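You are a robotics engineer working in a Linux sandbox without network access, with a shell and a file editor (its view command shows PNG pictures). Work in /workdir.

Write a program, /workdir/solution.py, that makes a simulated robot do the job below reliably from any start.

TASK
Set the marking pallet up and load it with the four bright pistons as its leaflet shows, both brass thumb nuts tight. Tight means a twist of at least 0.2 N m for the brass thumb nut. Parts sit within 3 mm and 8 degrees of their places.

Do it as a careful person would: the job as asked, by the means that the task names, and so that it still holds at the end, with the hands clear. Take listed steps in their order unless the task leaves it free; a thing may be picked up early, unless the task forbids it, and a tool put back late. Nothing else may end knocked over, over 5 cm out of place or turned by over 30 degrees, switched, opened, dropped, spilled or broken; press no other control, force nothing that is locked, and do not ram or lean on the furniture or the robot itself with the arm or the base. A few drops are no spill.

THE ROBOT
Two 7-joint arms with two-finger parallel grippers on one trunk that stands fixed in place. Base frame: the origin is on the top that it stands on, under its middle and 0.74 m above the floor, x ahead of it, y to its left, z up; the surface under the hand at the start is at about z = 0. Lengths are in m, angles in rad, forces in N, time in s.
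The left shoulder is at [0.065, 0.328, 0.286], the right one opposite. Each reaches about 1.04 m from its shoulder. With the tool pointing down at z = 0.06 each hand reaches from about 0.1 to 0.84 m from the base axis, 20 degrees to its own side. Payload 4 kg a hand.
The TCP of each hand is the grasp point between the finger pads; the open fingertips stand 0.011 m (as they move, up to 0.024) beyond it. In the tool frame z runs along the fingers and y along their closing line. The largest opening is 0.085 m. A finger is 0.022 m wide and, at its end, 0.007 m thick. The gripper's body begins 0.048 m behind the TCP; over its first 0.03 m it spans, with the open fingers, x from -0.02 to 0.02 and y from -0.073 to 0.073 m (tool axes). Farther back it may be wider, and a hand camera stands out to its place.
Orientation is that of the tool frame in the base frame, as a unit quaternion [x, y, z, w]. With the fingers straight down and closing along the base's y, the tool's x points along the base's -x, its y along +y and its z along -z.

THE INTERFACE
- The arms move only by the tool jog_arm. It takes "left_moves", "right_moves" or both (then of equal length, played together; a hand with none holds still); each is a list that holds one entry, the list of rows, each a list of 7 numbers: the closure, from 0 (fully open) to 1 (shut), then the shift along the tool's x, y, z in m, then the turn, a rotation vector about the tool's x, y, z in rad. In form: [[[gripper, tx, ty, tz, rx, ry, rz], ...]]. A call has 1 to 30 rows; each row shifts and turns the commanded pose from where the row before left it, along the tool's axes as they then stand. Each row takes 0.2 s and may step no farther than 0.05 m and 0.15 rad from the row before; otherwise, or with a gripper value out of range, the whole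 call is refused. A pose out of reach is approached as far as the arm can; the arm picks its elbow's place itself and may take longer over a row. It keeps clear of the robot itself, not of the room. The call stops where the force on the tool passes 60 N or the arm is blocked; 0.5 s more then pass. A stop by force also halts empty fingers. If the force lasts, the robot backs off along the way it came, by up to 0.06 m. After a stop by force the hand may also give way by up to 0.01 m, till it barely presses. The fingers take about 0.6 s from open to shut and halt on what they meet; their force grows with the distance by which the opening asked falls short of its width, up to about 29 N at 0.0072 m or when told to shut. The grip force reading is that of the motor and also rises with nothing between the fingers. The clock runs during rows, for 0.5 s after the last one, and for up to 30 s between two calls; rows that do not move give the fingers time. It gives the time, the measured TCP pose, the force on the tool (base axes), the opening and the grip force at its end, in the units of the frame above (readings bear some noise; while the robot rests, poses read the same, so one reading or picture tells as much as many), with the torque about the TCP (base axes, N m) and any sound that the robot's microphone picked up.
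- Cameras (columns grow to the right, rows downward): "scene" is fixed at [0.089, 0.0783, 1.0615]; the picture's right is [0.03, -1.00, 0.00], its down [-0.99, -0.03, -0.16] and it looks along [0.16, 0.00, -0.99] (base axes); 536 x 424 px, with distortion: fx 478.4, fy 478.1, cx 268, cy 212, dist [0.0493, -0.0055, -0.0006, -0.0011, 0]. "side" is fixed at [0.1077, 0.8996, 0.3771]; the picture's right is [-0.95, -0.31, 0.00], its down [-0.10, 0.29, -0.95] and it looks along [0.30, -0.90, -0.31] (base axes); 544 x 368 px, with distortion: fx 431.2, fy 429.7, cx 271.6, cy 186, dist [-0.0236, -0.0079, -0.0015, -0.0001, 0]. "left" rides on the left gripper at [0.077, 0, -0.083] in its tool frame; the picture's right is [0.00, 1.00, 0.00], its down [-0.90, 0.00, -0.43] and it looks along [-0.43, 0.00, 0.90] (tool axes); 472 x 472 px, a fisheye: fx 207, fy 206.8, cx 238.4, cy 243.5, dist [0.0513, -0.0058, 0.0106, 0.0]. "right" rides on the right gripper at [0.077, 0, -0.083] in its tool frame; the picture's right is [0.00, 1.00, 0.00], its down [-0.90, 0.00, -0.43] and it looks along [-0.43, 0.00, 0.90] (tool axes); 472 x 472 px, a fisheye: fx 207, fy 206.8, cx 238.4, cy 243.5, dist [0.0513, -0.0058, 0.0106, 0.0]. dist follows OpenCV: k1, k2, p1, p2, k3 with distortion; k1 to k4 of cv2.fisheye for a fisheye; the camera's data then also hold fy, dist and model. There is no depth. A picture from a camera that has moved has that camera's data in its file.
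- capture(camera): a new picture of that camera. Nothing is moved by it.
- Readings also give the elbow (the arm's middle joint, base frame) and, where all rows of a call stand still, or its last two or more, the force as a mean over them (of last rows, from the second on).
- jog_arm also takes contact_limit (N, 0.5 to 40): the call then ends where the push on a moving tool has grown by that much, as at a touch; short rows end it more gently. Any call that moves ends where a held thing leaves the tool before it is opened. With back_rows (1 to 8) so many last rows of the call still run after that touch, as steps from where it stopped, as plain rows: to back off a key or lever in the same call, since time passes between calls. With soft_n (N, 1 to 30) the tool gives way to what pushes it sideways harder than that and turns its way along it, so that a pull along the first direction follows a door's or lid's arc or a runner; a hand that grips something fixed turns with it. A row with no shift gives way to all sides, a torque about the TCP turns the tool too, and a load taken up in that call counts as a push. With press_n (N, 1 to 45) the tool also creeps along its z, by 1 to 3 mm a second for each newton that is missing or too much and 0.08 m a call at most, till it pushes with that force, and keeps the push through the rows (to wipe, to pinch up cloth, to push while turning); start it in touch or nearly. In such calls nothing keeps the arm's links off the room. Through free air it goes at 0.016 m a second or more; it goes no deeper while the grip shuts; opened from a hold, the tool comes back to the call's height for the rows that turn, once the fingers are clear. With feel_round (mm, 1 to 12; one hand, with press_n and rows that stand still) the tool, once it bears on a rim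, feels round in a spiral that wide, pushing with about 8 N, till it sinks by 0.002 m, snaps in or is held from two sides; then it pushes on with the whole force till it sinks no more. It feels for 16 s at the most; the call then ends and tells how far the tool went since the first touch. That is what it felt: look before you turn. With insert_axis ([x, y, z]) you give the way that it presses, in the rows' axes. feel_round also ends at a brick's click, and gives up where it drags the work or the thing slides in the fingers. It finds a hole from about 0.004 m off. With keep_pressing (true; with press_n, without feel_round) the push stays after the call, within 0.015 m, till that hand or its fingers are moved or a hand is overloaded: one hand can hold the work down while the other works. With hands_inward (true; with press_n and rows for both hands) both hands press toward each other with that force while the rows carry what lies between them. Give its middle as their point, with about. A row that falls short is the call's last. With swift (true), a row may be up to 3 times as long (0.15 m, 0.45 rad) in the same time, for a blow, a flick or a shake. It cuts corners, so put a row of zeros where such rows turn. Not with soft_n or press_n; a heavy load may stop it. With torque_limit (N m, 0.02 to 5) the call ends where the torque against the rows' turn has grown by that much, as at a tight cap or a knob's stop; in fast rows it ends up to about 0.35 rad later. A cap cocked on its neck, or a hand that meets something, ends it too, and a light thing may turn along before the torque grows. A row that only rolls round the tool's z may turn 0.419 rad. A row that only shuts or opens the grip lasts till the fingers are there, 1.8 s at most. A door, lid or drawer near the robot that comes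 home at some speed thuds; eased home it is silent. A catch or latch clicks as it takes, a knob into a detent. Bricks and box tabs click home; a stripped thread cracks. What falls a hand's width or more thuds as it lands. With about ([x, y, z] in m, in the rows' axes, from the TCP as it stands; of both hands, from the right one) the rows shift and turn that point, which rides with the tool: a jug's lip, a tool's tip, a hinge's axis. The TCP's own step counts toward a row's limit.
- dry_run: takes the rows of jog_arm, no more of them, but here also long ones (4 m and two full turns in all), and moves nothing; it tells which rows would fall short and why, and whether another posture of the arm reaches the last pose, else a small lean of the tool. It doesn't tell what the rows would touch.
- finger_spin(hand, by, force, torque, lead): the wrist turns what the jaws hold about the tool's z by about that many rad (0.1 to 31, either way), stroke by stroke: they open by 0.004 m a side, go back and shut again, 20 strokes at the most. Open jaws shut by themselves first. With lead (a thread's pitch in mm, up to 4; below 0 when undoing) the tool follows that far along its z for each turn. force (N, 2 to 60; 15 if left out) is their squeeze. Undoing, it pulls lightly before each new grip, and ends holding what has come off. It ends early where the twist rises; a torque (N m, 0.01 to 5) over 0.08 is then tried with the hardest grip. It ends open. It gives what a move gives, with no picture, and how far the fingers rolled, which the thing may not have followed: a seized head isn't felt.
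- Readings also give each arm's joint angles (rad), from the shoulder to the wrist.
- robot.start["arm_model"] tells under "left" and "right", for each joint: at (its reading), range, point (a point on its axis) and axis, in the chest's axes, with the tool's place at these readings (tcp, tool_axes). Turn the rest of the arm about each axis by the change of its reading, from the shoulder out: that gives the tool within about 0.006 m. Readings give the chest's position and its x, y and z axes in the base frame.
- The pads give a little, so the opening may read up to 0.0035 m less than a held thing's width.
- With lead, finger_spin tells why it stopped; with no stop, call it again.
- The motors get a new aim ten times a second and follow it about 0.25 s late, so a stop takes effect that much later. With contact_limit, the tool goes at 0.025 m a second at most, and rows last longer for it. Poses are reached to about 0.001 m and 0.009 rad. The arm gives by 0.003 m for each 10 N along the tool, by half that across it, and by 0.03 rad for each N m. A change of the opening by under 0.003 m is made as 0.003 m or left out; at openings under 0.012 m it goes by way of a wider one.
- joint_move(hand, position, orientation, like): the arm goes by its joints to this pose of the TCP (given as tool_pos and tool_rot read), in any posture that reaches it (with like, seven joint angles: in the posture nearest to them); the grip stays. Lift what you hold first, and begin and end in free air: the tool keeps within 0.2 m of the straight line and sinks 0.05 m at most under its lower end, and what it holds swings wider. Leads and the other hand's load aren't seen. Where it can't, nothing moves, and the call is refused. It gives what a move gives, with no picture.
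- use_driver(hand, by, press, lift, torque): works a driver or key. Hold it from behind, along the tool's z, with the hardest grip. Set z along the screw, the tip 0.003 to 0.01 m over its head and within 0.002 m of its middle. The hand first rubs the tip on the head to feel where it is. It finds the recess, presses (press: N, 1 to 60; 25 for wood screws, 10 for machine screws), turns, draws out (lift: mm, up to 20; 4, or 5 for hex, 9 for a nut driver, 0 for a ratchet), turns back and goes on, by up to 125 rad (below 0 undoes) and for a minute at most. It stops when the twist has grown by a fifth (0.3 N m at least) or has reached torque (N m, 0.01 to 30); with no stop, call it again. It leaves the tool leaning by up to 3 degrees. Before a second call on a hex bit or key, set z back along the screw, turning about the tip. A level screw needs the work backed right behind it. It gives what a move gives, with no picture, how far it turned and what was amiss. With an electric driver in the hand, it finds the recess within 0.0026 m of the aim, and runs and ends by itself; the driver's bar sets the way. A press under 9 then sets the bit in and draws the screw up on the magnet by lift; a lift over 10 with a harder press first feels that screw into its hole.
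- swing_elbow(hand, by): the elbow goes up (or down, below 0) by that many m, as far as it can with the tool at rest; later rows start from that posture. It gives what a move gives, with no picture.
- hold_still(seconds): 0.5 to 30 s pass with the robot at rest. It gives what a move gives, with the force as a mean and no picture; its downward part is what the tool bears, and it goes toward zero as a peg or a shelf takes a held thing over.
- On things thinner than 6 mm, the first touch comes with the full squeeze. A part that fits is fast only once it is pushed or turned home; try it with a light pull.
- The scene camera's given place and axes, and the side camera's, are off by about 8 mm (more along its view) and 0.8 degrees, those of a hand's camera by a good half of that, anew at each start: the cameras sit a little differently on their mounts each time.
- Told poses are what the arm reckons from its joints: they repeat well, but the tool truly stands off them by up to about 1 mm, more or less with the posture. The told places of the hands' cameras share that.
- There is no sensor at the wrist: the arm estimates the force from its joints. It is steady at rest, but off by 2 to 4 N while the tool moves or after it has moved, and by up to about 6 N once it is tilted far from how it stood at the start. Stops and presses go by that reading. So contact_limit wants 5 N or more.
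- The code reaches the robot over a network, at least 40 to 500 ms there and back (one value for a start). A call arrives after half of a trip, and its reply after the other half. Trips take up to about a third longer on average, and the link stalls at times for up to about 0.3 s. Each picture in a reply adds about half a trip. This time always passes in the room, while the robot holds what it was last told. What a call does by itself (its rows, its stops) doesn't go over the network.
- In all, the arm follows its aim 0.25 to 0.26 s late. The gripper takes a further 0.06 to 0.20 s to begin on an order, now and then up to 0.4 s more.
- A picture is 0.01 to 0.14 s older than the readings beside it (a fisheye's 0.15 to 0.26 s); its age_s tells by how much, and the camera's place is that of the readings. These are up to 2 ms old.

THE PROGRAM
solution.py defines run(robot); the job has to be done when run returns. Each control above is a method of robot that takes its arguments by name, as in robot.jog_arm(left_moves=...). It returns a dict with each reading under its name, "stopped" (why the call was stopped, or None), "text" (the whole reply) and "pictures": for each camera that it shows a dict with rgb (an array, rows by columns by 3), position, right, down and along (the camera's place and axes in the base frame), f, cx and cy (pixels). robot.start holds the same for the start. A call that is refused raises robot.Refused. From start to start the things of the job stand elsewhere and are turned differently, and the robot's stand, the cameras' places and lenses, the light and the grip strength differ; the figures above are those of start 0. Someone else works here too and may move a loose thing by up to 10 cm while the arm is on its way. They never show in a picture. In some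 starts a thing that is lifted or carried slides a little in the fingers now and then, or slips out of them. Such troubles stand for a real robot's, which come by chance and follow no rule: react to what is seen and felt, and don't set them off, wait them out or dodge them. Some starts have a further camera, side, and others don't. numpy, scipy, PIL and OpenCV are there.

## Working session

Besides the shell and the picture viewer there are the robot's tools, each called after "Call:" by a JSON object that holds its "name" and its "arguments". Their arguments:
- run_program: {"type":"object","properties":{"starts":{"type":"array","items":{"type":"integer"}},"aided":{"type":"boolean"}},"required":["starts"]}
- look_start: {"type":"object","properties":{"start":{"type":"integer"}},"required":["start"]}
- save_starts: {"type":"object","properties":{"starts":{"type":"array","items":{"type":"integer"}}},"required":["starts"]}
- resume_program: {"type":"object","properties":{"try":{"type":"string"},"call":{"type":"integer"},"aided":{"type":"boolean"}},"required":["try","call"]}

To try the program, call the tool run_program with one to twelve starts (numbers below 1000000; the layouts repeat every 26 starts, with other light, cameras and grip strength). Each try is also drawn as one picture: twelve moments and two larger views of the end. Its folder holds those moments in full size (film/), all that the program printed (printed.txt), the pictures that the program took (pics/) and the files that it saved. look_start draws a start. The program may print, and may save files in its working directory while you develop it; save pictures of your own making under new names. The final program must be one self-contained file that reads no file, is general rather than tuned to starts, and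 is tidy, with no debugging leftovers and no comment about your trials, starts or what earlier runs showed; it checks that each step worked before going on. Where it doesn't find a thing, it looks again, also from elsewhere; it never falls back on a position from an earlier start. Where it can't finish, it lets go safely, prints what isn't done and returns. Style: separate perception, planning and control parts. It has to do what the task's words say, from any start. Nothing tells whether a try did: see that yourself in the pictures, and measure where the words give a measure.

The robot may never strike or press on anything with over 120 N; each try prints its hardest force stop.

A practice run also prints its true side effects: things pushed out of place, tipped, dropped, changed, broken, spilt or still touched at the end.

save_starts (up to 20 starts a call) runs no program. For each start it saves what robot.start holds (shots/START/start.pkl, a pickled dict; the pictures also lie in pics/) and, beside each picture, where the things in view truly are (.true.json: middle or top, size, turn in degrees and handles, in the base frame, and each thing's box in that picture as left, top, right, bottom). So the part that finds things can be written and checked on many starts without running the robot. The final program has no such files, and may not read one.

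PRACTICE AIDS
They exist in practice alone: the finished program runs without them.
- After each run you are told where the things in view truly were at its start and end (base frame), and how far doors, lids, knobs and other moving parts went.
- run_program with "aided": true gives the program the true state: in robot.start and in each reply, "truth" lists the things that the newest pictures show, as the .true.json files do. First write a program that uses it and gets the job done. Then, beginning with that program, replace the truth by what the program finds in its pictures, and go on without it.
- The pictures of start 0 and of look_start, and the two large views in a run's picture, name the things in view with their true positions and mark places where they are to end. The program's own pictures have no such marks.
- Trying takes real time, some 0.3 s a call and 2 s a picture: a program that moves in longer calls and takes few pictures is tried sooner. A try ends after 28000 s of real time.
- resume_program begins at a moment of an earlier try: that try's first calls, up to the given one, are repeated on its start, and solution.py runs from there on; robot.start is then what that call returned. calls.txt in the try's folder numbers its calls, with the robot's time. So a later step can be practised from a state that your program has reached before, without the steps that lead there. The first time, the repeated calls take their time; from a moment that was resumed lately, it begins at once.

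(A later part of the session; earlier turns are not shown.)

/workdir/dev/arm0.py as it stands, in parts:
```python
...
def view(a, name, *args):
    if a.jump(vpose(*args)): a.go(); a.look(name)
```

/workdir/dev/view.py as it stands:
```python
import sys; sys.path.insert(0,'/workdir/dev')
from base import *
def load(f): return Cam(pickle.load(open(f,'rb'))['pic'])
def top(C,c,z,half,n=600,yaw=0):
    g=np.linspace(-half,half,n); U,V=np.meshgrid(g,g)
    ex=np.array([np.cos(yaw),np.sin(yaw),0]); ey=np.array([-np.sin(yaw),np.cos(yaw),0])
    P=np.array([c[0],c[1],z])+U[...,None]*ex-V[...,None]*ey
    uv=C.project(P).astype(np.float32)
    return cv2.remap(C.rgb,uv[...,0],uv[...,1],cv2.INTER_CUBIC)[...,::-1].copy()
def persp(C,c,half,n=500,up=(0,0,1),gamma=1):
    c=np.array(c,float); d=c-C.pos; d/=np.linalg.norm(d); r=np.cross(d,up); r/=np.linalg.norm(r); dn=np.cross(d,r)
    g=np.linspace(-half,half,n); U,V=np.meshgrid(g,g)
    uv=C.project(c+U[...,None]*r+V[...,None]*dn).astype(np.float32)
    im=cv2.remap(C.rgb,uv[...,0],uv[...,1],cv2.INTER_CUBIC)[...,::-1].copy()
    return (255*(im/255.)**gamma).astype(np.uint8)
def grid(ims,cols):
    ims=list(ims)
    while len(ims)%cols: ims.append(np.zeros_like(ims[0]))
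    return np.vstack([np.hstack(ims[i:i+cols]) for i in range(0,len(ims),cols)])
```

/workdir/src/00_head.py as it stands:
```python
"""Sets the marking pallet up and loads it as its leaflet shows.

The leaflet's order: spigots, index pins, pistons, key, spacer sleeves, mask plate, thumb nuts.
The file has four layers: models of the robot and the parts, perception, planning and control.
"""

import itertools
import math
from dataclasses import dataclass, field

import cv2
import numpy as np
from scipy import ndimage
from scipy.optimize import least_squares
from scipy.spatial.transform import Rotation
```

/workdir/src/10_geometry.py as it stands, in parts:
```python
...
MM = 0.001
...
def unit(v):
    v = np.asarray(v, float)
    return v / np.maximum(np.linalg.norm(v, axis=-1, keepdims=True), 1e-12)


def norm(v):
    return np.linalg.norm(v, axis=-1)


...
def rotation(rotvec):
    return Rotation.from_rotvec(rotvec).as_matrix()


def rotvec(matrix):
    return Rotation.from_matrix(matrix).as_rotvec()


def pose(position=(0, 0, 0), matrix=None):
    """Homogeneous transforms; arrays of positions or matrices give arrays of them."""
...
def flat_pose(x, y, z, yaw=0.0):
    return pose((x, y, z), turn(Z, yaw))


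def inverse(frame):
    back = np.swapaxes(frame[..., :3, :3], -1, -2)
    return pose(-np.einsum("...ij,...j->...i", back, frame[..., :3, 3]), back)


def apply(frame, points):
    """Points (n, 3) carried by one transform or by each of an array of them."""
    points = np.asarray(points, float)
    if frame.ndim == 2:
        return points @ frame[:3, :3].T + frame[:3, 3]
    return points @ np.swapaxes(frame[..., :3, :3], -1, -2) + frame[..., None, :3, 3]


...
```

Call:
{"name": "run_program", "arguments": {"starts": [0]}}

```text
start 0: the program ran to its end; ended at 225 s after 92 calls; force stops 0; side effects: none; picture: runs/006_start0/film.png
truly, at the start (base frame, m): marking pallet middle [0.34, 0.066, 0.045], turned -91.0 degrees; blue spigot middle [0.179, 0.37, 0.017], turned 161.0 degrees; index pin middle [0.147, 0.205, 0.016], turned 2.0 degrees; wide bright piston middle [0.149, -0.011, 0.023], turned 172.0 degrees; red spigot middle [0.485, 0.141, 0.018], turned -174.0 degrees; index pin middle [0.284, 0.438, 0.016], turned -167.0 degrees; narrow bright piston middle [0.166, -0.241, 0.02], turned 120.0 degrees; red spigot middle [0.31, 0.351, 0.031], turned -1.0 degrees; index pin middle [0.412, 0.431, 0.016], turned 96.0 degrees; narrow bright piston middle [0.334, -0.127, 0.02], turned 110.0 degrees; blue spigot middle [0.144, 0.119, 0.017], turned -123.0 degrees; index pin middle [0.418, -0.143, 0.016], turned -172.0 degrees; wide bright piston middle [0.209, -0.114, 0.023], turned 11.0 degrees; spacer sleeve middle [0.423, 0.373, 0.046], turned -91.0 degrees; spacer sleeve middle [0.422, 0.325, 0.046], turned -91.0 degrees; mask plate middle [0.493, -0.264, 0.013], turned -175.0 degrees
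truly, at the end (base frame, m): marking pallet middle [0.34, 0.066, 0.045], turned -91.0 degrees; blue spigot middle [0.179, 0.37, 0.017], turned 161.0 degrees; index pin middle [0.147, 0.205, 0.016], turned 2.0 degrees; wide bright piston middle [0.149, -0.011, 0.023], turned 172.0 degrees; red spigot middle [0.485, 0.141, 0.018], turned -174.0 degrees; index pin middle [0.284, 0.438, 0.016], turned -167.0 degrees; narrow bright piston middle [0.166, -0.241, 0.02], turned 120.0 degrees; red spigot middle [0.31, 0.351, 0.031], turned -1.0 degrees; index pin middle [0.412, 0.431, 0.016], turned 96.0 degrees; narrow bright piston middle [0.334, -0.127, 0.02], turned 110.0 degrees; blue spigot middle [0.144, 0.119, 0.017], turned -123.0 degrees; index pin middle [0.418, -0.143, 0.016], turned -172.0 degrees; wide bright piston middle [0.209, -0.114, 0.023], turned 11.0 degrees; spacer sleeve middle [0.423, 0.373, 0.046], turned -91.0 degrees; spacer sleeve middle [0.422, 0.325, 0.046], turned -91.0 degrees; mask plate middle [0.43, -0.237, 0.013], turned -175.0 degrees
rdest press of base, trunk or arm so far: 66 N | stops so far: 8
left jump [0.34  0.123 0.132] err [  9.1 104.7 282.6] [ 0.161 -0.331 -1.24 ] F [ 0.9 -3.2  0.4] op 0.0853 t 201.1 the left forearm leant on something, up to 59 N | hardest press of base, trunk or arm so far: 66 N | stops so far: 9 | stopped (left hand): the arm was blocked (forearm on something outside); the commanded pose is now the measured one
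    q [ 1.756 -0.492  0.7    1.806  0.579  1.501  1.765] asked [ 0.633  0.35   0.     2.087 -0.     0.705  0.939]
left go [0.3491 0.2277 0.4146] err [-0.1  0.   0. ] [0. 0. 0.] F [ 0.9 -3.3  0.4] op 0.0853 t 202.0 hardest press of base, trunk or arm so far: 66 N | stops so far: 9
left jump [0.34   0.0736 0.1624] err [ -4.4 135.9 249.6] [-0.122  0.313  1.981] F [ 0.8 -1.5  2.2] op 0.0853 t 205.5 the left forearm leant on something, up to 60 N | hardest press of base, trunk or arm so far: 66 N | stops so far: 10 | stopped (left hand): the arm was blocked (forearm on something outside); the commanded pose is now the measured one
    q [ 1.754 -0.483  0.658  1.829  0.557  1.475  1.557] asked [-0.01   0.324 -0.528  2.193 -0.474  0.507 -1.651]
left go [0.3356 0.2095 0.412 ] err [ 0.   0.  -0.1] [0.001 0.002 0.   ] F [ 0.8 -1.5  2.2] op 0.0853 t 206.4 hardest press of base, trunk or arm so far: 66 N | stops so far: 10
left go [0.4  0.35 0.3 ] err [-0.1 -0.2 -0.9] [ 0.     0.006 -0.004] F [-0.3 -2.   2.8] op 0.0853 t 208.6 hardest press of base, trunk or arm so far: 66 N | stops so far: 10
left go [0.42 0.25 0.3 ] err [ 0.3 -0.1 -0.7] [ 0.006  0.004 -0.002] F [ 0.8 -1.4  2.8] op 0.0853 t 209.9 hardest press of base, trunk or arm so far: 66 N | stops so far: 10
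right jump [0.4  0.05 0.17] err [-0.5 -0.4  0.1] [-0.006  0.001 -0.006] F [-0.6  2.6  1. ] op 0.0853 t 219.8 hardest press of base, trunk or arm so far: 66 N | stops so far: 10
right go [0.4  0.05 0.17] err [-0.5 -0.4  0.1] [-0.006  0.001 -0.006] F [-0.4  2.7  1.1] op 0.0853 t 220.7 hardest press of base, trunk or arm so far: 66 N | stops so far: 10
left jump [0.42 0.25 0.3 ] err [-35.6  28.  106.7] [ 0.085 -0.242 -1.039] F [ 0.2 -1.4  0.8] op 0.0853 t 225.0 the left forearm leant on something, up to 42 N | hardest press of base, trunk or arm so far: 66 N | stops so far: 11 | stopped (left hand): the arm was blocked (forearm on something outside); the commanded pose is now the measured one
    q [ 1.738 -0.492  0.932  1.723  0.536  1.517  1.815] asked [ 0.216  0.162  0.001  1.704 -0.     1.275  1.356]
```

```bash
cd /workdir; sed 's/hardest press.*so far: [0-9]* N | stops so far: [0-9]*//' runs/006_start0/printed.txt | grep -v "^right go.*err \[[ -]*0\.[0-9 ] *-\?0\.[0-9 ] *-\?0" | cut -c1-210 | head -48
```

```text
left jump [0.42 0.4  0.3 ] err [-19.6 -38.5  75.3] [-0.078 -0.109  1.062] F [0.5 0.5 0. ] op 0.0853 t 6.0 the left forearm leant on something, up to 66 N |  | stopped (left hand): the arm was blocked (forearm o
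    q [ 1.676 -0.494  1.185  1.698  0.508  1.518  1.573] asked [-0.195  0.157  0.001  1.71  -0.     1.274 -2.945]
right jump [0.391  0.066  0.1917] err [-0.   0.5  0.1] [-0.002  0.     0.   ] F [-1.1 -0.3  1.1] op 0.0853 t 7.8 
    q [ 0.855  0.588 -0.03   1.428  0.019  1.129  2.253] asked [ 0.872  0.585  0.     1.43  -0.     1.126  2.27 ]
right jump [0.397 0.066 0.132] err [-0.4 -0.2 -0.4] [-0.002  0.     0.   ] F [-0.6  1.5  1.8] op 0.0853 t 10.3 
    q [ 0.838  0.665 -0.042  1.499  0.031  0.979  2.251] asked [ 0.863  0.664  0.     1.499 -0.     0.978  2.278]
right jump [0.34  0.123 0.132] err [ 0.  -0.4 -0.1] [-0.001  0.001  0.003] F [-0.8  1.8  0.3] op 0.0853 t 26.4 
right jump [0.34  0.009 0.132] err [0.2 0.  0.1] [ 0.001 -0.001 -0.001] F [0.2 2.3 1.7] op 0.0853 t 37.9 
right jump [0.283 0.066 0.132] err [-0.4 -0.2  0.1] [-0.    -0.002  0.   ] F [-0.6  2.   0.2] op 0.0853 t 45.0 
right jump [0.34   0.0584 0.1624] err [-0.2 -0.1 -0.1] [-0.001  0.004  0.004] F [-1.1  1.3  0.7] op 0.0853 t 50.0 
    q [ 0.471  0.436 -0.358  1.972 -0.358  0.475 -2.047] asked [ 0.448  0.441 -0.393  1.974 -0.319  0.464 -2.086]
right jump [0.3197 0.066  0.1612] err [ 0.3 -0.1  0.1] [0.005 0.004 0.003] F [-0.2  1.4  2.3] op 0.0853 t 62.3 
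NO IK [0.4703 0.1753 0.1021] [ 0.8956  1.3718  0.7163  0.0931 -0.7428  1.9569  2.9962]
    q [ 0.552  0.279 -0.143  1.911  0.045  0.955  2.429] pred [ 0.771  0.271  0.13   1.916 -0.042  0.956  2.52 ]
right jump [ 0.551  -0.264   0.1061] err [-0.2 -0.6 -0.7] [0.006 0.    0.004] F [-1.3  1.9  1.4] op 0.0853 t 68.0 
right jump [ 0.493  -0.322   0.1061] err [-0.3 -0.2 -0.1] [ 0.004 -0.001 -0.   ] F [-0.2  1.4  1.2] op 0.0853 t 73.8 
right jump [ 0.4928 -0.2641  0.105 ] err [-0.2  0.1 -0.4] [-0.003 -0.002 -0.001] F [-1.6  2.3  1. ] op 0.0853 t 87.4 
    q [-0.581  0.585 -0.668  2.37  -0.07  -0.23  -2.454] asked [-0.577  0.582 -0.659  2.367 -0.018 -0.224 -2.505]
    q [ 1.321  0.499  1.199  1.895 -0.518  1.108 -3.061] pred [ 0.687  0.304  0.261  1.876 -0.093  0.973 -3.527]
right jump [ 0.411 -0.127  0.097] err [0.2 0.2 0.4] [ 0.    -0.002  0.   ] F [-0.6  0.6  0.6] op 0.0853 t 108.8 
    q [ 0.496  0.518 -0.035  1.944  0.028  0.677  2.594] asked [ 0.521  0.518 -0.     1.945  0.     0.678  2.62 ]
right jump [ 0.3355 -0.1311  0.0608] err [-0.1  0.1  0.1] [ 0.    -0.001 -0.   ] F [0.  0.3 1.9] op 0.0853 t 121.6 
    q [ 1.079  0.284  0.522  1.93  -0.175  0.967 -2.046] pred [ 0.76   0.271  0.116  1.916 -0.038  0.956 -2.197]
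right jump [ 0.209 -0.037  0.097] err [-0.2  0.2  0.2] [-0.003  0.     0.003] F [-0.9  1.1  0.4] op 0.0853 t 127.3 
NO IK [ 0.2098 -0.1183  0.0608] [ 0.0688  0.5536 -0.6717  2.6208 -0.2385 -0.0939 -1.7932]
right jump [ 0.4  -0.25  0.3 ] err [-0.2 -0.3 -0.1] [ 0.002 -0.002  0.002] F [-0.2  1.9  0.9] op 0.0853 t 146.0 
    q [ 0.183  0.117 -0.047  1.759  0.005  1.264  2.911] asked [ 0.229  0.118  0.002  1.757 -0.     1.267  2.914]
left go [0.42 0.33 0.2 ] err [-0.4 -0.5 -0.1] [-0.002 -0.004 -0.002] F [ 0.7 -0.5  1.4] op 0.0853 t 148.5 
left go [0.4  0.32 0.13] err [-0.4 -0.1  0.1] [-0.002  0.     0.   ] F [ 1.6 -0.6  1.9] op 0.0853 t 150.2 
left go [0.4  0.32 0.13] err [-0.4 -0.1  0.1] [-0.002  0.     0.   ] F [ 1.6 -0.6  1.8] op 0.0513 t 152.5 
left go [0.4  0.32 0.13] err [-0.4 -0.1  0.1] [-0.002  0.     0.   ] F [ 1.6 -0.6  1.8] op 0.0252 t 154.7 
left go [0.4  0.32 0.13] err [-0.4 -0.1  0.1] [-0.002  0.     0.   ] F [ 1.6 -0.6  1.8] op 0.0122 t 156.9 
left go [0.4  0.32 0.13] err [-0.4 -0.1  0.1] [-0.002  0.     0.   ] F [ 1.5 -0.6  1.8] op 0.0 t 159.0 
left go [0.4  0.32 0.13] err [-0.4 -0.1  0.1] [-0.002  0.     0.   ] F [ 1.5 -0.6  1.9] op 0.0853 t 161.0 
left jump [0.49   0.33   0.1162] err [-83.6  14.1 164.4] [-0.262 -0.145  1.991] F [ 1.5 -0.2  1.5] op 0.0853 t 168.2 the left forearm leant on something, up to 60 N |  | stopped (left hand): the arm was blocked
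    q [ 1.658 -0.532  1.201  2.053  0.661  1.126  0.445] asked [ 0.226  0.532  0.328  1.854 -0.231  0.793 -2.919]
left go [0.4064 0.3441 0.2806] err [0.  0.1 0. ] [0.003 0.001 0.   ] F [ 1.5 -0.2  1.5] op 0.0853 t 169.1 
left jump [0.43   0.27   0.1162] err [-23.8  65.9 171.1] [ 0.343 -0.131 -2.61 ] F [ 0.1 -1.5  2. ] op 0.0853 t 172.0 the left forearm leant on something, up to 63 N |  | stopped (left hand): the arm was blocked
    q [ 1.66  -0.55   1.155  2.051  0.672  1.138  0.326] asked [ 0.157  0.429  0.     2.024 -0.     0.689 -1.728]
left go [0.4062 0.3359 0.2873] err [ 0.   0.  -0.1] [ 0.001 -0.001  0.003] F [ 0.1 -1.5  2. ] op 0.0853 t 172.9 
left jump [0.45   0.3111 0.1372] err [-47.2  19.9 157.4] [ 0.563 -0.941 -2.448] F [ 0.4 -1.6  0.9] op 0.0853 t 175.7 the left forearm leant on something, up to 59 N |  | stopped (left hand): the arm was blocked
    q [ 1.653 -0.569  1.11   2.046  0.672  1.162  0.246] asked [-0.602  0.601 -0.305  1.9   -0.507  0.941 -0.881]
left go [0.4028 0.331  0.2946] err [-0.1  0.1  0. ] [0. 0. 0.] F [ 0.3 -1.5  0.9] op 0.0853 t 176.6 
left jump [0.4472 0.3    0.1148] err [-41.7  22.4 186.7] [-0.693  0.072  1.918] F [ 0.5 -0.8  0.3] op 0.0853 t 179.7 the left forearm leant on something, up to 61 N |  | stopped (left hand): the arm was blocked
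    q [ 1.649 -0.579  1.063  2.054  0.696  1.157  0.304] asked [ 0.097  0.33  -0.005  2.326  0.258  0.142  2.791]
left go [0.4055 0.3224 0.3015] err [0. 0. 0.] [0. 0. 0.] F [ 0.5 -0.8  0.3] op 0.0853 t 180.6 
left jump [0.387 0.351 0.087] err [ 13.2 -36.3 216.3] [-0.376 -0.109  2.171] F [ 0.6 -1.2  1.9] op 0.0853 t 183.9 the left forearm leant on something, up to 60 N |  | stopped (left hand): the arm was blocked (f
    q [ 1.648 -0.581  1.038  2.059  0.684  1.159  0.127] asked [ 0.234  0.435  0.395  2.214 -0.318  0.545 -2.74 ]
```

View /workdir/runs/006_start0/film.png

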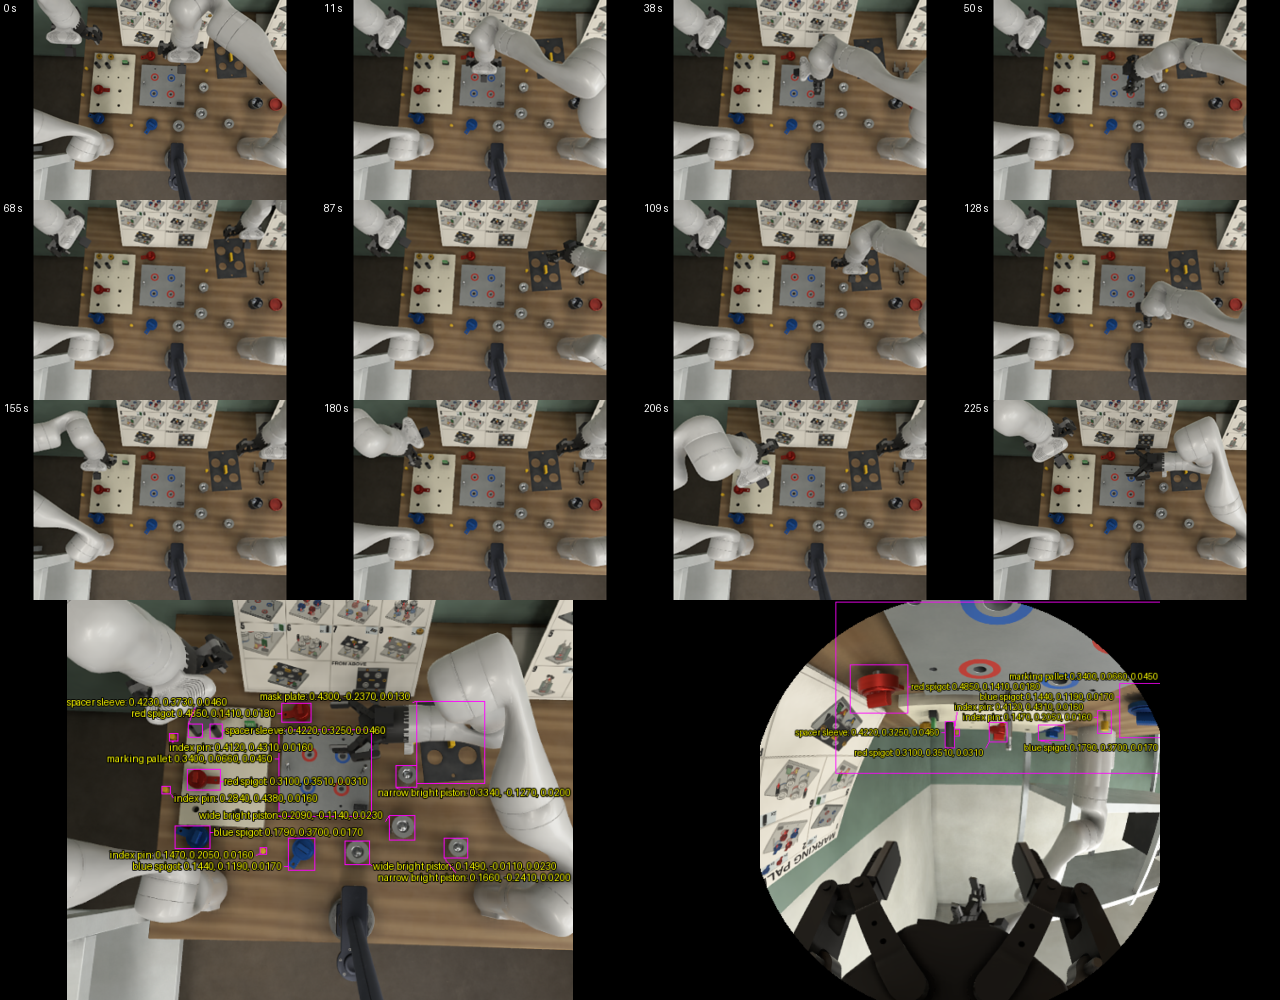

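```bash
cd /workdir
python3 -c "
import sys; sys.path.insert(0,'dev')
from view import *
L=lambda n: load(f'runs/006_start0/{n}.pkl')
ims=[persp(L('npis0'),(0.334,-0.127,0.02),0.04,450,(1,0,0)),persp(L('npis1'),(0.334,-0.127,0.02),0.04,450),persp(L('wpis0'),(0.209,-0.114,0.023),0.04,450,(1,0,0)),persp(L('npis0'),(0.418,-0.143,0.016),0.025,450),
persp(L('grip0'),(0.485,0.141,0.018),0.05,450),persp(L('fing_0'),(0.31,0.351,0.035),0.05,450,(1,0,0)),persp(L('fing_100'),(0.423,0.35,0.04),0.06,450),persp(L('fing_0'),(0.44,0.25,0.04),0.035,450)]
cv2.imwrite('tmp/a.png',grid(ims,4))
"
```

```text
(no output)
```

View /workdir/tmp/a.png

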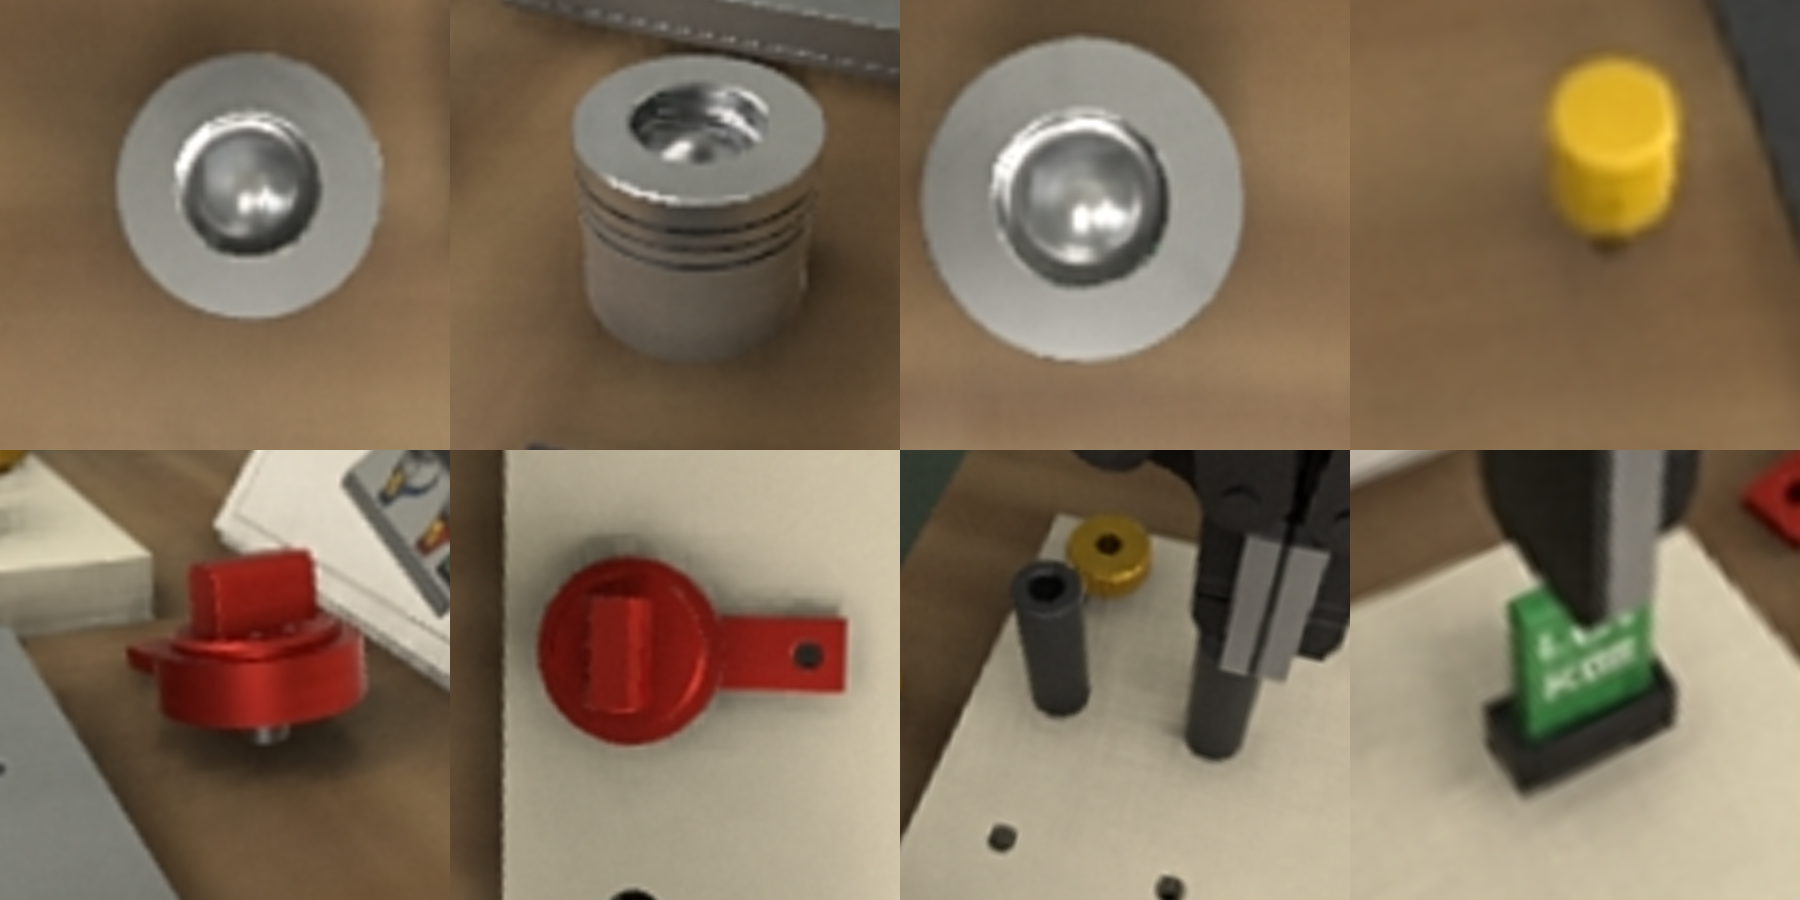

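```bash
cd /workdir; cat > src/40_camera.py <<'E'
# ======================================================================================
# Perception: cameras and colours
# ======================================================================================


class View:
    """One picture with its camera's place and lens."""

    def __init__(self, picture):
        self.rgb = np.asarray(picture["rgb"], np.float32)
        left, _, right = np.linalg.svd(
            np.array([picture["right"], picture["down"], picture["along"]], float).T)
        self.told = pose(picture["position"], left @ right)
        self.frame = self.told
        self.focal = np.array([picture["f"], picture.get("fy", picture["f"])], float)
        self.centre = np.array([picture["cx"], picture["cy"]], float)
        self.dist = np.zeros(5)
        self.dist[:len(picture.get("dist", []))] = picture.get("dist", [])
        self.fisheye = picture.get("model") == "fisheye"
        self.valid = np.ones(self.rgb.shape[:2], np.float32)
        if self.fisheye:
            rows, columns = np.indices(self.valid.shape)
            radius = np.hypot(columns - self.centre[0], rows - self.centre[1])
            self.valid[radius > min(self.valid.shape) / 2 + 3] = 0
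        self.layers = {}

    @property
    def eye(self):
        return self.frame[:3, 3]

    def lens(self, local):
        """Pixels of points that are given in the camera's axes."""
        x, y, z = np.moveaxis(local, -1, 0)
        k = self.dist
        if self.fisheye:
            radius = np.hypot(x, y) + 1e-12
            angle = np.arctan2(radius, z)
            t = angle * angle
            scale = angle * (1 + t * (k[0] + t * (k[1] + t * (k[2] + t * k[3])))) / radius
            a, b = x * scale, y * scale
        else:
            z = np.maximum(z, 1e-3)
            x, y = np.clip(x / z, -1.5, 1.5), np.clip(y / z, -1.5, 1.5)
            t = x * x + y * y
            scale = 1 + t * (k[0] + t * (k[1] + t * k[4]))
            a = x * scale + 2 * k[2] * x * y + k[3] * (t + 2 * x * x)
            b = y * scale + k[2] * (t + 2 * y * y) + 2 * k[3] * x * y
        return np.stack([a, b], axis=-1) * self.focal + self.centre

    def project(self, points):
        return self.lens((np.asarray(points, float) - self.eye) @ self.frame[:3, :3])

    def rays(self, pixels):
        seen = (np.asarray(pixels, float) - self.centre) / self.focal
        guess = seen.copy()
        for _ in range(12):
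            if self.fisheye:
                angle = norm(guess)[..., None]
                local = np.concatenate([unit(guess) * np.sin(angle), np.cos(angle)], axis=-1)
            else:
                local = unit(np.concatenate([guess, np.ones_like(guess[..., :1])], axis=-1))
            guess = guess + 0.7 * (seen - (self.lens(local) - self.centre) / self.focal)
        return local @ self.frame[:3, :3].T

    def on_level(self, pixels, height):
        """Where the rays of these pixels meet a level plane."""
        rays = self.rays(pixels)
        return self.eye + rays * ((height - self.eye[2]) / np.minimum(rays[..., 2:], -1e-3))

    def pixel_size(self, point):
        return norm(np.asarray(point) - self.eye) / self.focal[0]

    @staticmethod
    def sample(image, pixels, method=cv2.INTER_LINEAR):
        pixels = np.asarray(pixels, np.float32)
        flat = pixels.reshape(-1, 2)
        width = min(len(flat), 4096)
        padded = np.resize(flat, (-(-len(flat) // width), width, 2))
        values = cv2.remap(image, padded, None, method, borderMode=cv2.BORDER_CONSTANT)
        values = values.reshape((-1,) + image.shape[2:])[:len(flat)]
        return values.reshape(pixels.shape[:-1] + image.shape[2:])

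    def sees(self, points):
        return self.sample(self.valid, self.project(points)) > 0.99
E
cat > tmp/cal.py <<'E'
import sys,pickle,glob
exec(open('src/00_head.py').read()); exec(open('src/10_geometry.py').read()); exec(open('src/40_camera.py').read())
np.set_printoptions(precision=3,suppress=True,linewidth=200)
def circle(c,r,n=40):
    a=np.linspace(0,2*np.pi,n,endpoint=False); d=np.c_[np.cos(a),np.sin(a),0*a]
    return np.array(c)+r*d, np.cross(Z,d)
def model(g):
    s,h,ro,ri,rp,hx,hy,rb,rr,dz=g*MM
    P=[];T=[];I=[]
    for sx,sy in itertools.product((-1,1),(-1,1)):
        for k,(c,r,n) in enumerate([((sx*s,sy*s,dz),ro,48),((sx*s,sy*s,dz),ri,32),((sx*s,sy*h,0),rp,12),((sx*s,sy*s,0),rb if sx*sy>0 else rr,20)]):
            p,t=circle(c,r,n);P.append(p);T.append(t);I+= [k]*n
    for sg in (-1,1):
        u=np.linspace(-.8,.6,20)
        P.append(np.c_[u*.1,0*u+sg*hy,0*u]);T.append(np.tile(X,(20,1)))
        P.append(np.c_[0*u+sg*hx,-u*.1,0*u]);T.append(np.tile(Y,(20,1))); I+=[4]*40
    return np.vstack(P),np.vstack(T),np.array(I)
def search(v,P,T,L):
    uv=v.project(P); t=unit(v.project(P+T*1e-4)-uv); n=t[:,::-1]*[1,-1]
    o=np.arange(-L-1,L+1.01,.25)
    pr=sum(v.sample(v.rgb,uv[:,None]+o[:,None]*n[:,None]+k*t[:,None],cv2.INTER_CUBIC) for k in(-.7,0,.7))/3
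    g=norm(pr[:,4:]-pr[:,:-4]); o=o[2:-2]
    i=np.argmax((g*np.exp(-.5*(o/L)**2))[:,1:-1],1)+1; r=np.arange(len(P))
    for _ in range(2): i=np.clip(i+np.argmax(np.stack([g[r,i-1],g[r,i],g[r,i+1]],1),1)-1,1,len(o)-2)
    a,b,c=g[r,i-1],g[r,i],g[r,i+1]
    d=o[i]+.25*np.clip(.5*(a-c)/(a-2*b+c-1e-6),-1,1)
    return uv+n*d[:,None],n,(b>12)&(v.sample(v.valid,uv)>.99)
def delta(x): return pose(x[:3]*MM,rotation(x[3:6]*.01))
if __name__=='__main__':
    files=sorted(glob.glob('runs/006_start0/palR_*.pkl'))+[f'runs/005_start0/palR_{i}.pkl' for i in range(9)]
    V=[View(pickle.load(open(f,'rb'))['pic']) for f in files]
    g=np.array([40,82,19,12.5,3.4,106,100,7.3,5.8,0.]); PT=flat_pose(.34,.066,.016,np.radians(-91.3))
    Ts=[]
    P,T,I=model(g)
    for v in V:
        F=PT.copy()
        for L in (8,6,4,2,1.5):
            m=I<2 if L>3 else I<5
            q,n,ok=search(v,apply(F,P[m]),T[m]@F[:3,:3].T,L)
            f=lambda x:(((v.project(apply(F@delta(x),P[m]))-q)*n).sum(1))[ok]
            r=least_squares(lambda x:np.r_[f(x),x*[0,0,1,1,1,0]*(3 if L>3 else 0)],np.zeros(6),loss='cauchy',f_scale=L/5); F=F@delta(r.x)
        Ts.append(F); v.m=(q,n,ok)
    for it in range(2):
        def f(x):
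            gg=np.r_[40,x[:9]]; P,T,I=model(gg)
            return np.concatenate([(((v.project(apply(F@delta(x[9+6*i:]),P))-v.m[0])*v.m[1]).sum(1))[v.m[2]] for i,(v,F) in enumerate(zip(V,Ts))])
        r=least_squares(f,np.r_[g[1:],np.zeros(6*len(V))],loss='cauchy',f_scale=.2,max_nfev=8); g=np.r_[40,r.x[:9]]; Ts=[F@delta(r.x[9+6*i:]) for i,F in enumerate(Ts)]
        print(g,np.median(np.abs(r.fun)))
        P,T,I=model(g)
        for v,F in zip(V,Ts): v.m=search(v,apply(F,P),T@F[:3,:3].T,1.5)
    def f(x):
        E=delta(x); G=PT@delta(x[6:]); out=[]
        for v,F in zip(V,Ts):
            W=v.told@E@inverse(v.told)@F
            D=inverse(G)@W; out.append(np.r_[D[:3,3]*1000,rotvec(D[:3,:3])*100])
        return np.array(out)
    r=least_squares(lambda x:f(x).ravel(),np.zeros(12)); print(r.x, (PT@delta(r.x[6:]))[:3,3]*1000); print(f(r.x))
E
python3 tmp/cal.py
```

```text
[ 40.     81.607  18.274  12.366   3.134 105.862  99.742   7.052   5.894  -0.359] 0.7078270843875671
[ 40.     81.453  17.891  12.61    3.073 105.644  99.348   7.022   6.182  -0.975] 0.8117651211270868
[-5.342  1.388 -2.444  1.435  2.8    2.138  0.496  0.158  0.586  0.688 -0.326 -1.764] [340.147  65.5    16.586]
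[[ 0.361 -1.496 -0.958 -1.013 -0.353 -0.164]
 [ 0.386 -0.784 -0.74  -1.207 -2.241 -0.079]
 [ 1.11   1.974 -0.376 -1.176  0.31  -0.11 ]
 [-1.035 -0.698  0.155 -2.834  1.075 -0.465]
 [-0.253  0.441 -0.492 -0.39   2.716  0.12 ]
 [ 0.237 -0.398  2.627  1.852  1.917  0.318]
 [-0.629  0.236  2.903  1.348 -2.141 -0.531]
 [-1.497 -1.388 -2.202  1.231 -0.487 -0.773]
 [ 0.867 -0.84  -0.756 -1.091 -1.026 -0.048]
 [ 0.333 -1.216  0.292  4.408  0.035  0.045]
 [-0.269  0.791  0.104 -2.379 -0.853  0.026]
 [-1.253 -0.804  2.344 -2.661  1.708  1.282]
 [-0.833 -0.053  2.226  2.106  2.023  1.662]
 [-0.669  0.54  -1.09   0.4   -2.761  0.217]
 [-0.997  1.48  -2.609  0.095 -0.883 -0.792]
 [ 4.14   2.215 -1.427  1.309  0.96  -0.707]]
```

```bash
cd /workdir; cat > tmp/cal2.py <<'E'
exec(open('tmp/cal.py').read().split("if __name__")[0])
files=['runs/006_start0/palR_1.pkl','runs/006_start0/palR_2.pkl']
V=[View(pickle.load(open(f,'rb'))['pic']) for f in files]
g=np.array([40,82,19,12.5,3.4,106,100,7.3,5.8,0.]); PT=flat_pose(.34,.066,.016,np.radians(-91.3))
P,T,I=model(g); ims=[]
for v in V:
    F=PT.copy()
    for L in (8,6,4,2,1.5):
        m=I<2 if L>3 else I<5
        q,n,ok=search(v,apply(F,P[m]),T[m]@F[:3,:3].T,L)
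        f=lambda x:(((v.project(apply(F@delta(x),P[m]))-q)*n).sum(1))[ok]
        r=least_squares(lambda x:np.r_[f(x),x*[0,0,1,1,1,0]*(3 if L>3 else 0)],np.zeros(6),loss='cauchy',f_scale=L/5); F=F@delta(r.x); print(L,r.x,np.median(np.abs(r.fun)))
    k=3; im=cv2.resize(v.rgb[...,::-1].astype(np.uint8),None,fx=k,fy=k,interpolation=cv2.INTER_CUBIC)
    for a,b in zip(v.project(apply(F,P)),q):
        cv2.circle(im,tuple(np.round((a+.5)*k-.5).astype(int)),1,(0,255,0),-1);cv2.circle(im,tuple(np.round((b+.5)*k-.5).astype(int)),1,(0,255,255),-1)
    ims.append(im[100:900,300:1150])
cv2.imwrite('tmp/a.png',np.hstack(ims))
E
python3 tmp/cal2.py
```

```text
8 [ 1.719  2.349 -3.521  0.035 -0.018 -0.859] 2.7264912478710213
6 [-0.143 -0.255 -0.197 -0.    -0.096 -0.445] 2.001669753519443
4 [-0.025 -0.26  -0.029  0.019 -0.072  0.018] 1.4803730116345828
2 [ 0.085  0.073 -0.099 -0.474 -4.289 -0.551] 1.0375926606046417
1.5 [ 0.448 -0.521  0.528  1.774 -1.803  0.525] 0.8569509159348379
8 [-1.982  1.41  -3.708 -0.017 -0.033 -0.817] 2.7568675416170882
6 [ 0.278 -0.02  -0.148  0.03   0.002 -0.34 ] 1.9027267942599275
4 [ 0.254 -0.025 -0.009  0.031  0.023  0.136] 1.502962619240113
2 [ 0.083  0.003  0.049  5.081 -0.998 -0.419] 1.0542791018689694
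1.5 [ 0.661  1.279  0.277 -0.587  2.394  0.201] 0.7979851819765209
```

View /workdir/tmp/a.png

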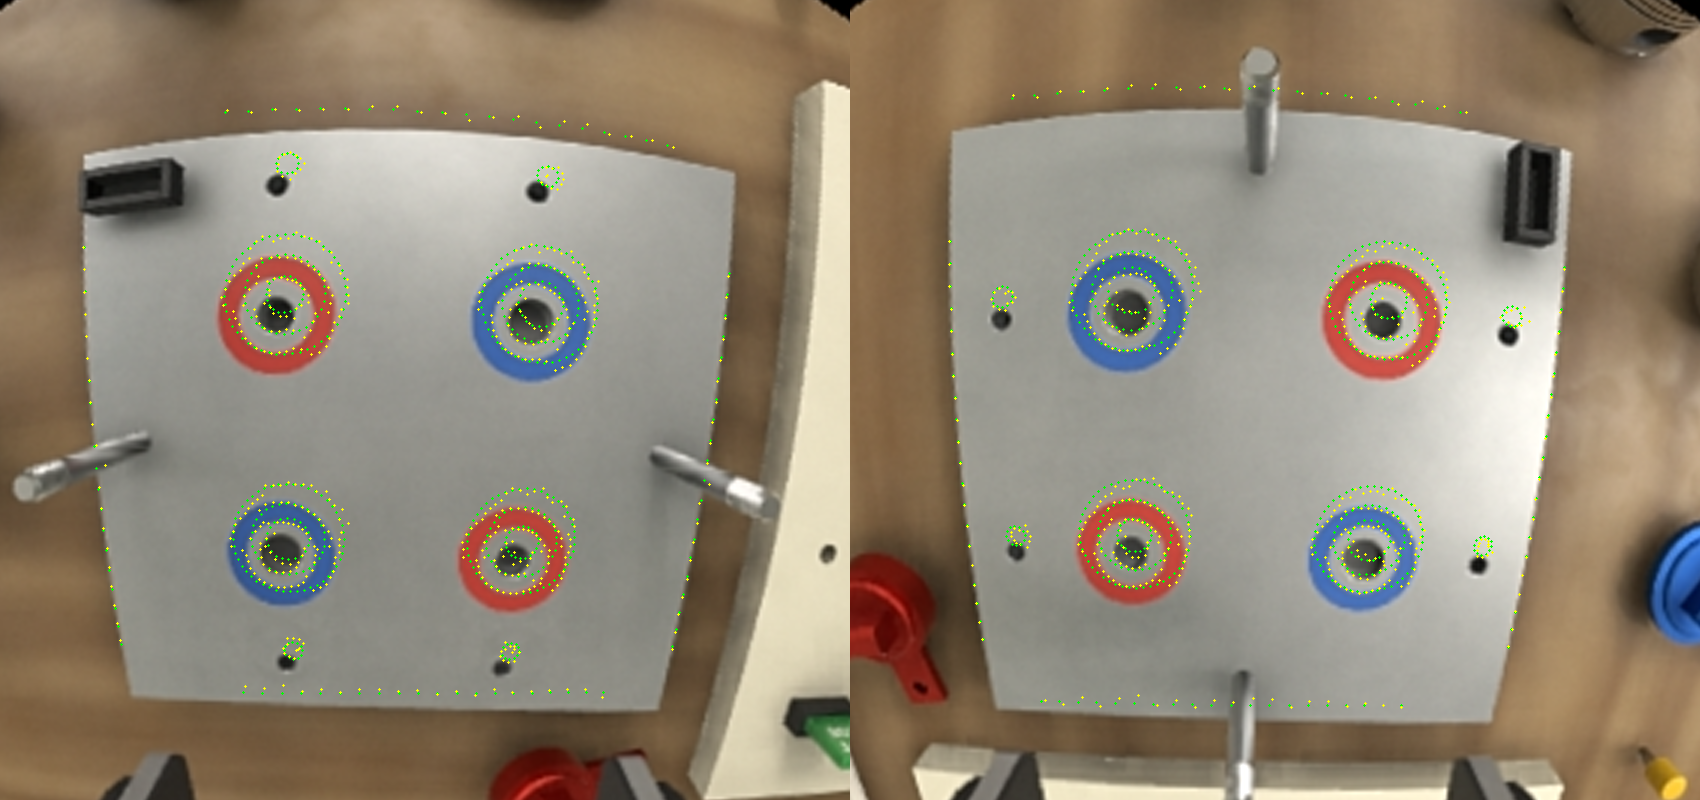

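```bash
cd /workdir; python3 - <<'E'
s=open('tmp/cal.py').read()
s=s.replace("""        F=PT.copy()
        for L in (8,6,4,2,1.5):""","""        F=PT.copy()
        R,G,B=np.moveaxis(v.rgb,-1,0); M=(((R-G)/(R+10)>.42)|((B-R)/(B+10)>.35)).astype(np.uint8)
        n_,lab,st,ce=cv2.connectedComponentsWithStats(ndimage.binary_fill_holes(M).astype(np.uint8))
        S=np.array([[a*.04,b*.04,0] for a in(-1,1) for b in(-1,1)])
        ce=ce[1:][st[1:,4]>100]
        tg=np.array([ce[np.argmin(norm(ce-u))] for u in v.project(apply(F,S))])
        r=least_squares(lambda x:np.r_[(v.project(apply(F@delta(x),S))-tg).ravel(),x*[0,0,0,1,1,0]],np.zeros(6)); F=F@delta(r.x)
        for L in (2,2,1.5):""")
open('tmp/cal.py','w').write(s)
E
python3 tmp/cal.py
```

```text
[ 40.     82.059  18.771  12.052   3.229 106.023 100.073   7.212   5.673   0.422] 0.0923285815911799
[ 40.     82.061  18.77   12.053   3.226 106.025 100.076   7.21    5.672   0.423] 0.09332504456080896
[ 3.109 -2.579 -6.459  1.29   1.12  -0.712  0.238 -0.058  0.8   -0.035 -0.058  0.141] [339.936  65.764  16.8  ]
[[ 0.48  -0.097 -0.174  0.083  0.168 -0.043]
 [ 0.35  -0.106  0.043  0.055 -0.028 -0.041]
 [ 0.098  0.071 -0.18   0.023  0.066 -0.022]
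 [ 0.336  0.163  0.073  0.076 -0.008  0.014]
 [ 0.264  0.117  0.23  -0.001 -0.095 -0.003]
 [ 0.26  -0.052  0.005 -0.011 -0.171 -0.069]
 [-0.206  0.181 -0.005 -0.312  0.031 -0.061]
 [-0.037  0.007  0.005  0.026 -0.021 -0.09 ]
 [ 0.166  0.123  0.109  0.109  0.007 -0.025]
 [ 0.132 -0.186 -0.221  0.092  0.111  0.037]
 [-0.579  0.109  0.131  0.122  0.035  0.014]
 [-0.517 -0.243 -0.099 -0.196 -0.15   0.032]
 [-0.29   0.38  -0.089 -0.132  0.261  0.097]
 [-0.091 -0.031 -0.029 -0.01  -0.16   0.145]
 [-0.288 -0.247  0.482 -0.097  0.037  0.097]
 [-0.076 -0.187 -0.282  0.175 -0.084 -0.082]]
```

```bash
cd /workdir
python3 -c "
import sys; sys.path.insert(0,'dev')
from view import *
L=lambda n: load(f'runs/006_start0/{n}.pkl')
C=L('fing_0')
ims=[]
for z in (0.02,):
  for n in ('fing_0','fing_100'):
    im=top(L(n),(0.35,0.30),z,0.16,960,np.radians(-91)); ims.append(im)
cv2.imwrite('tmp/a.png',grid(ims,2))
"
```

```text
(no output)
```

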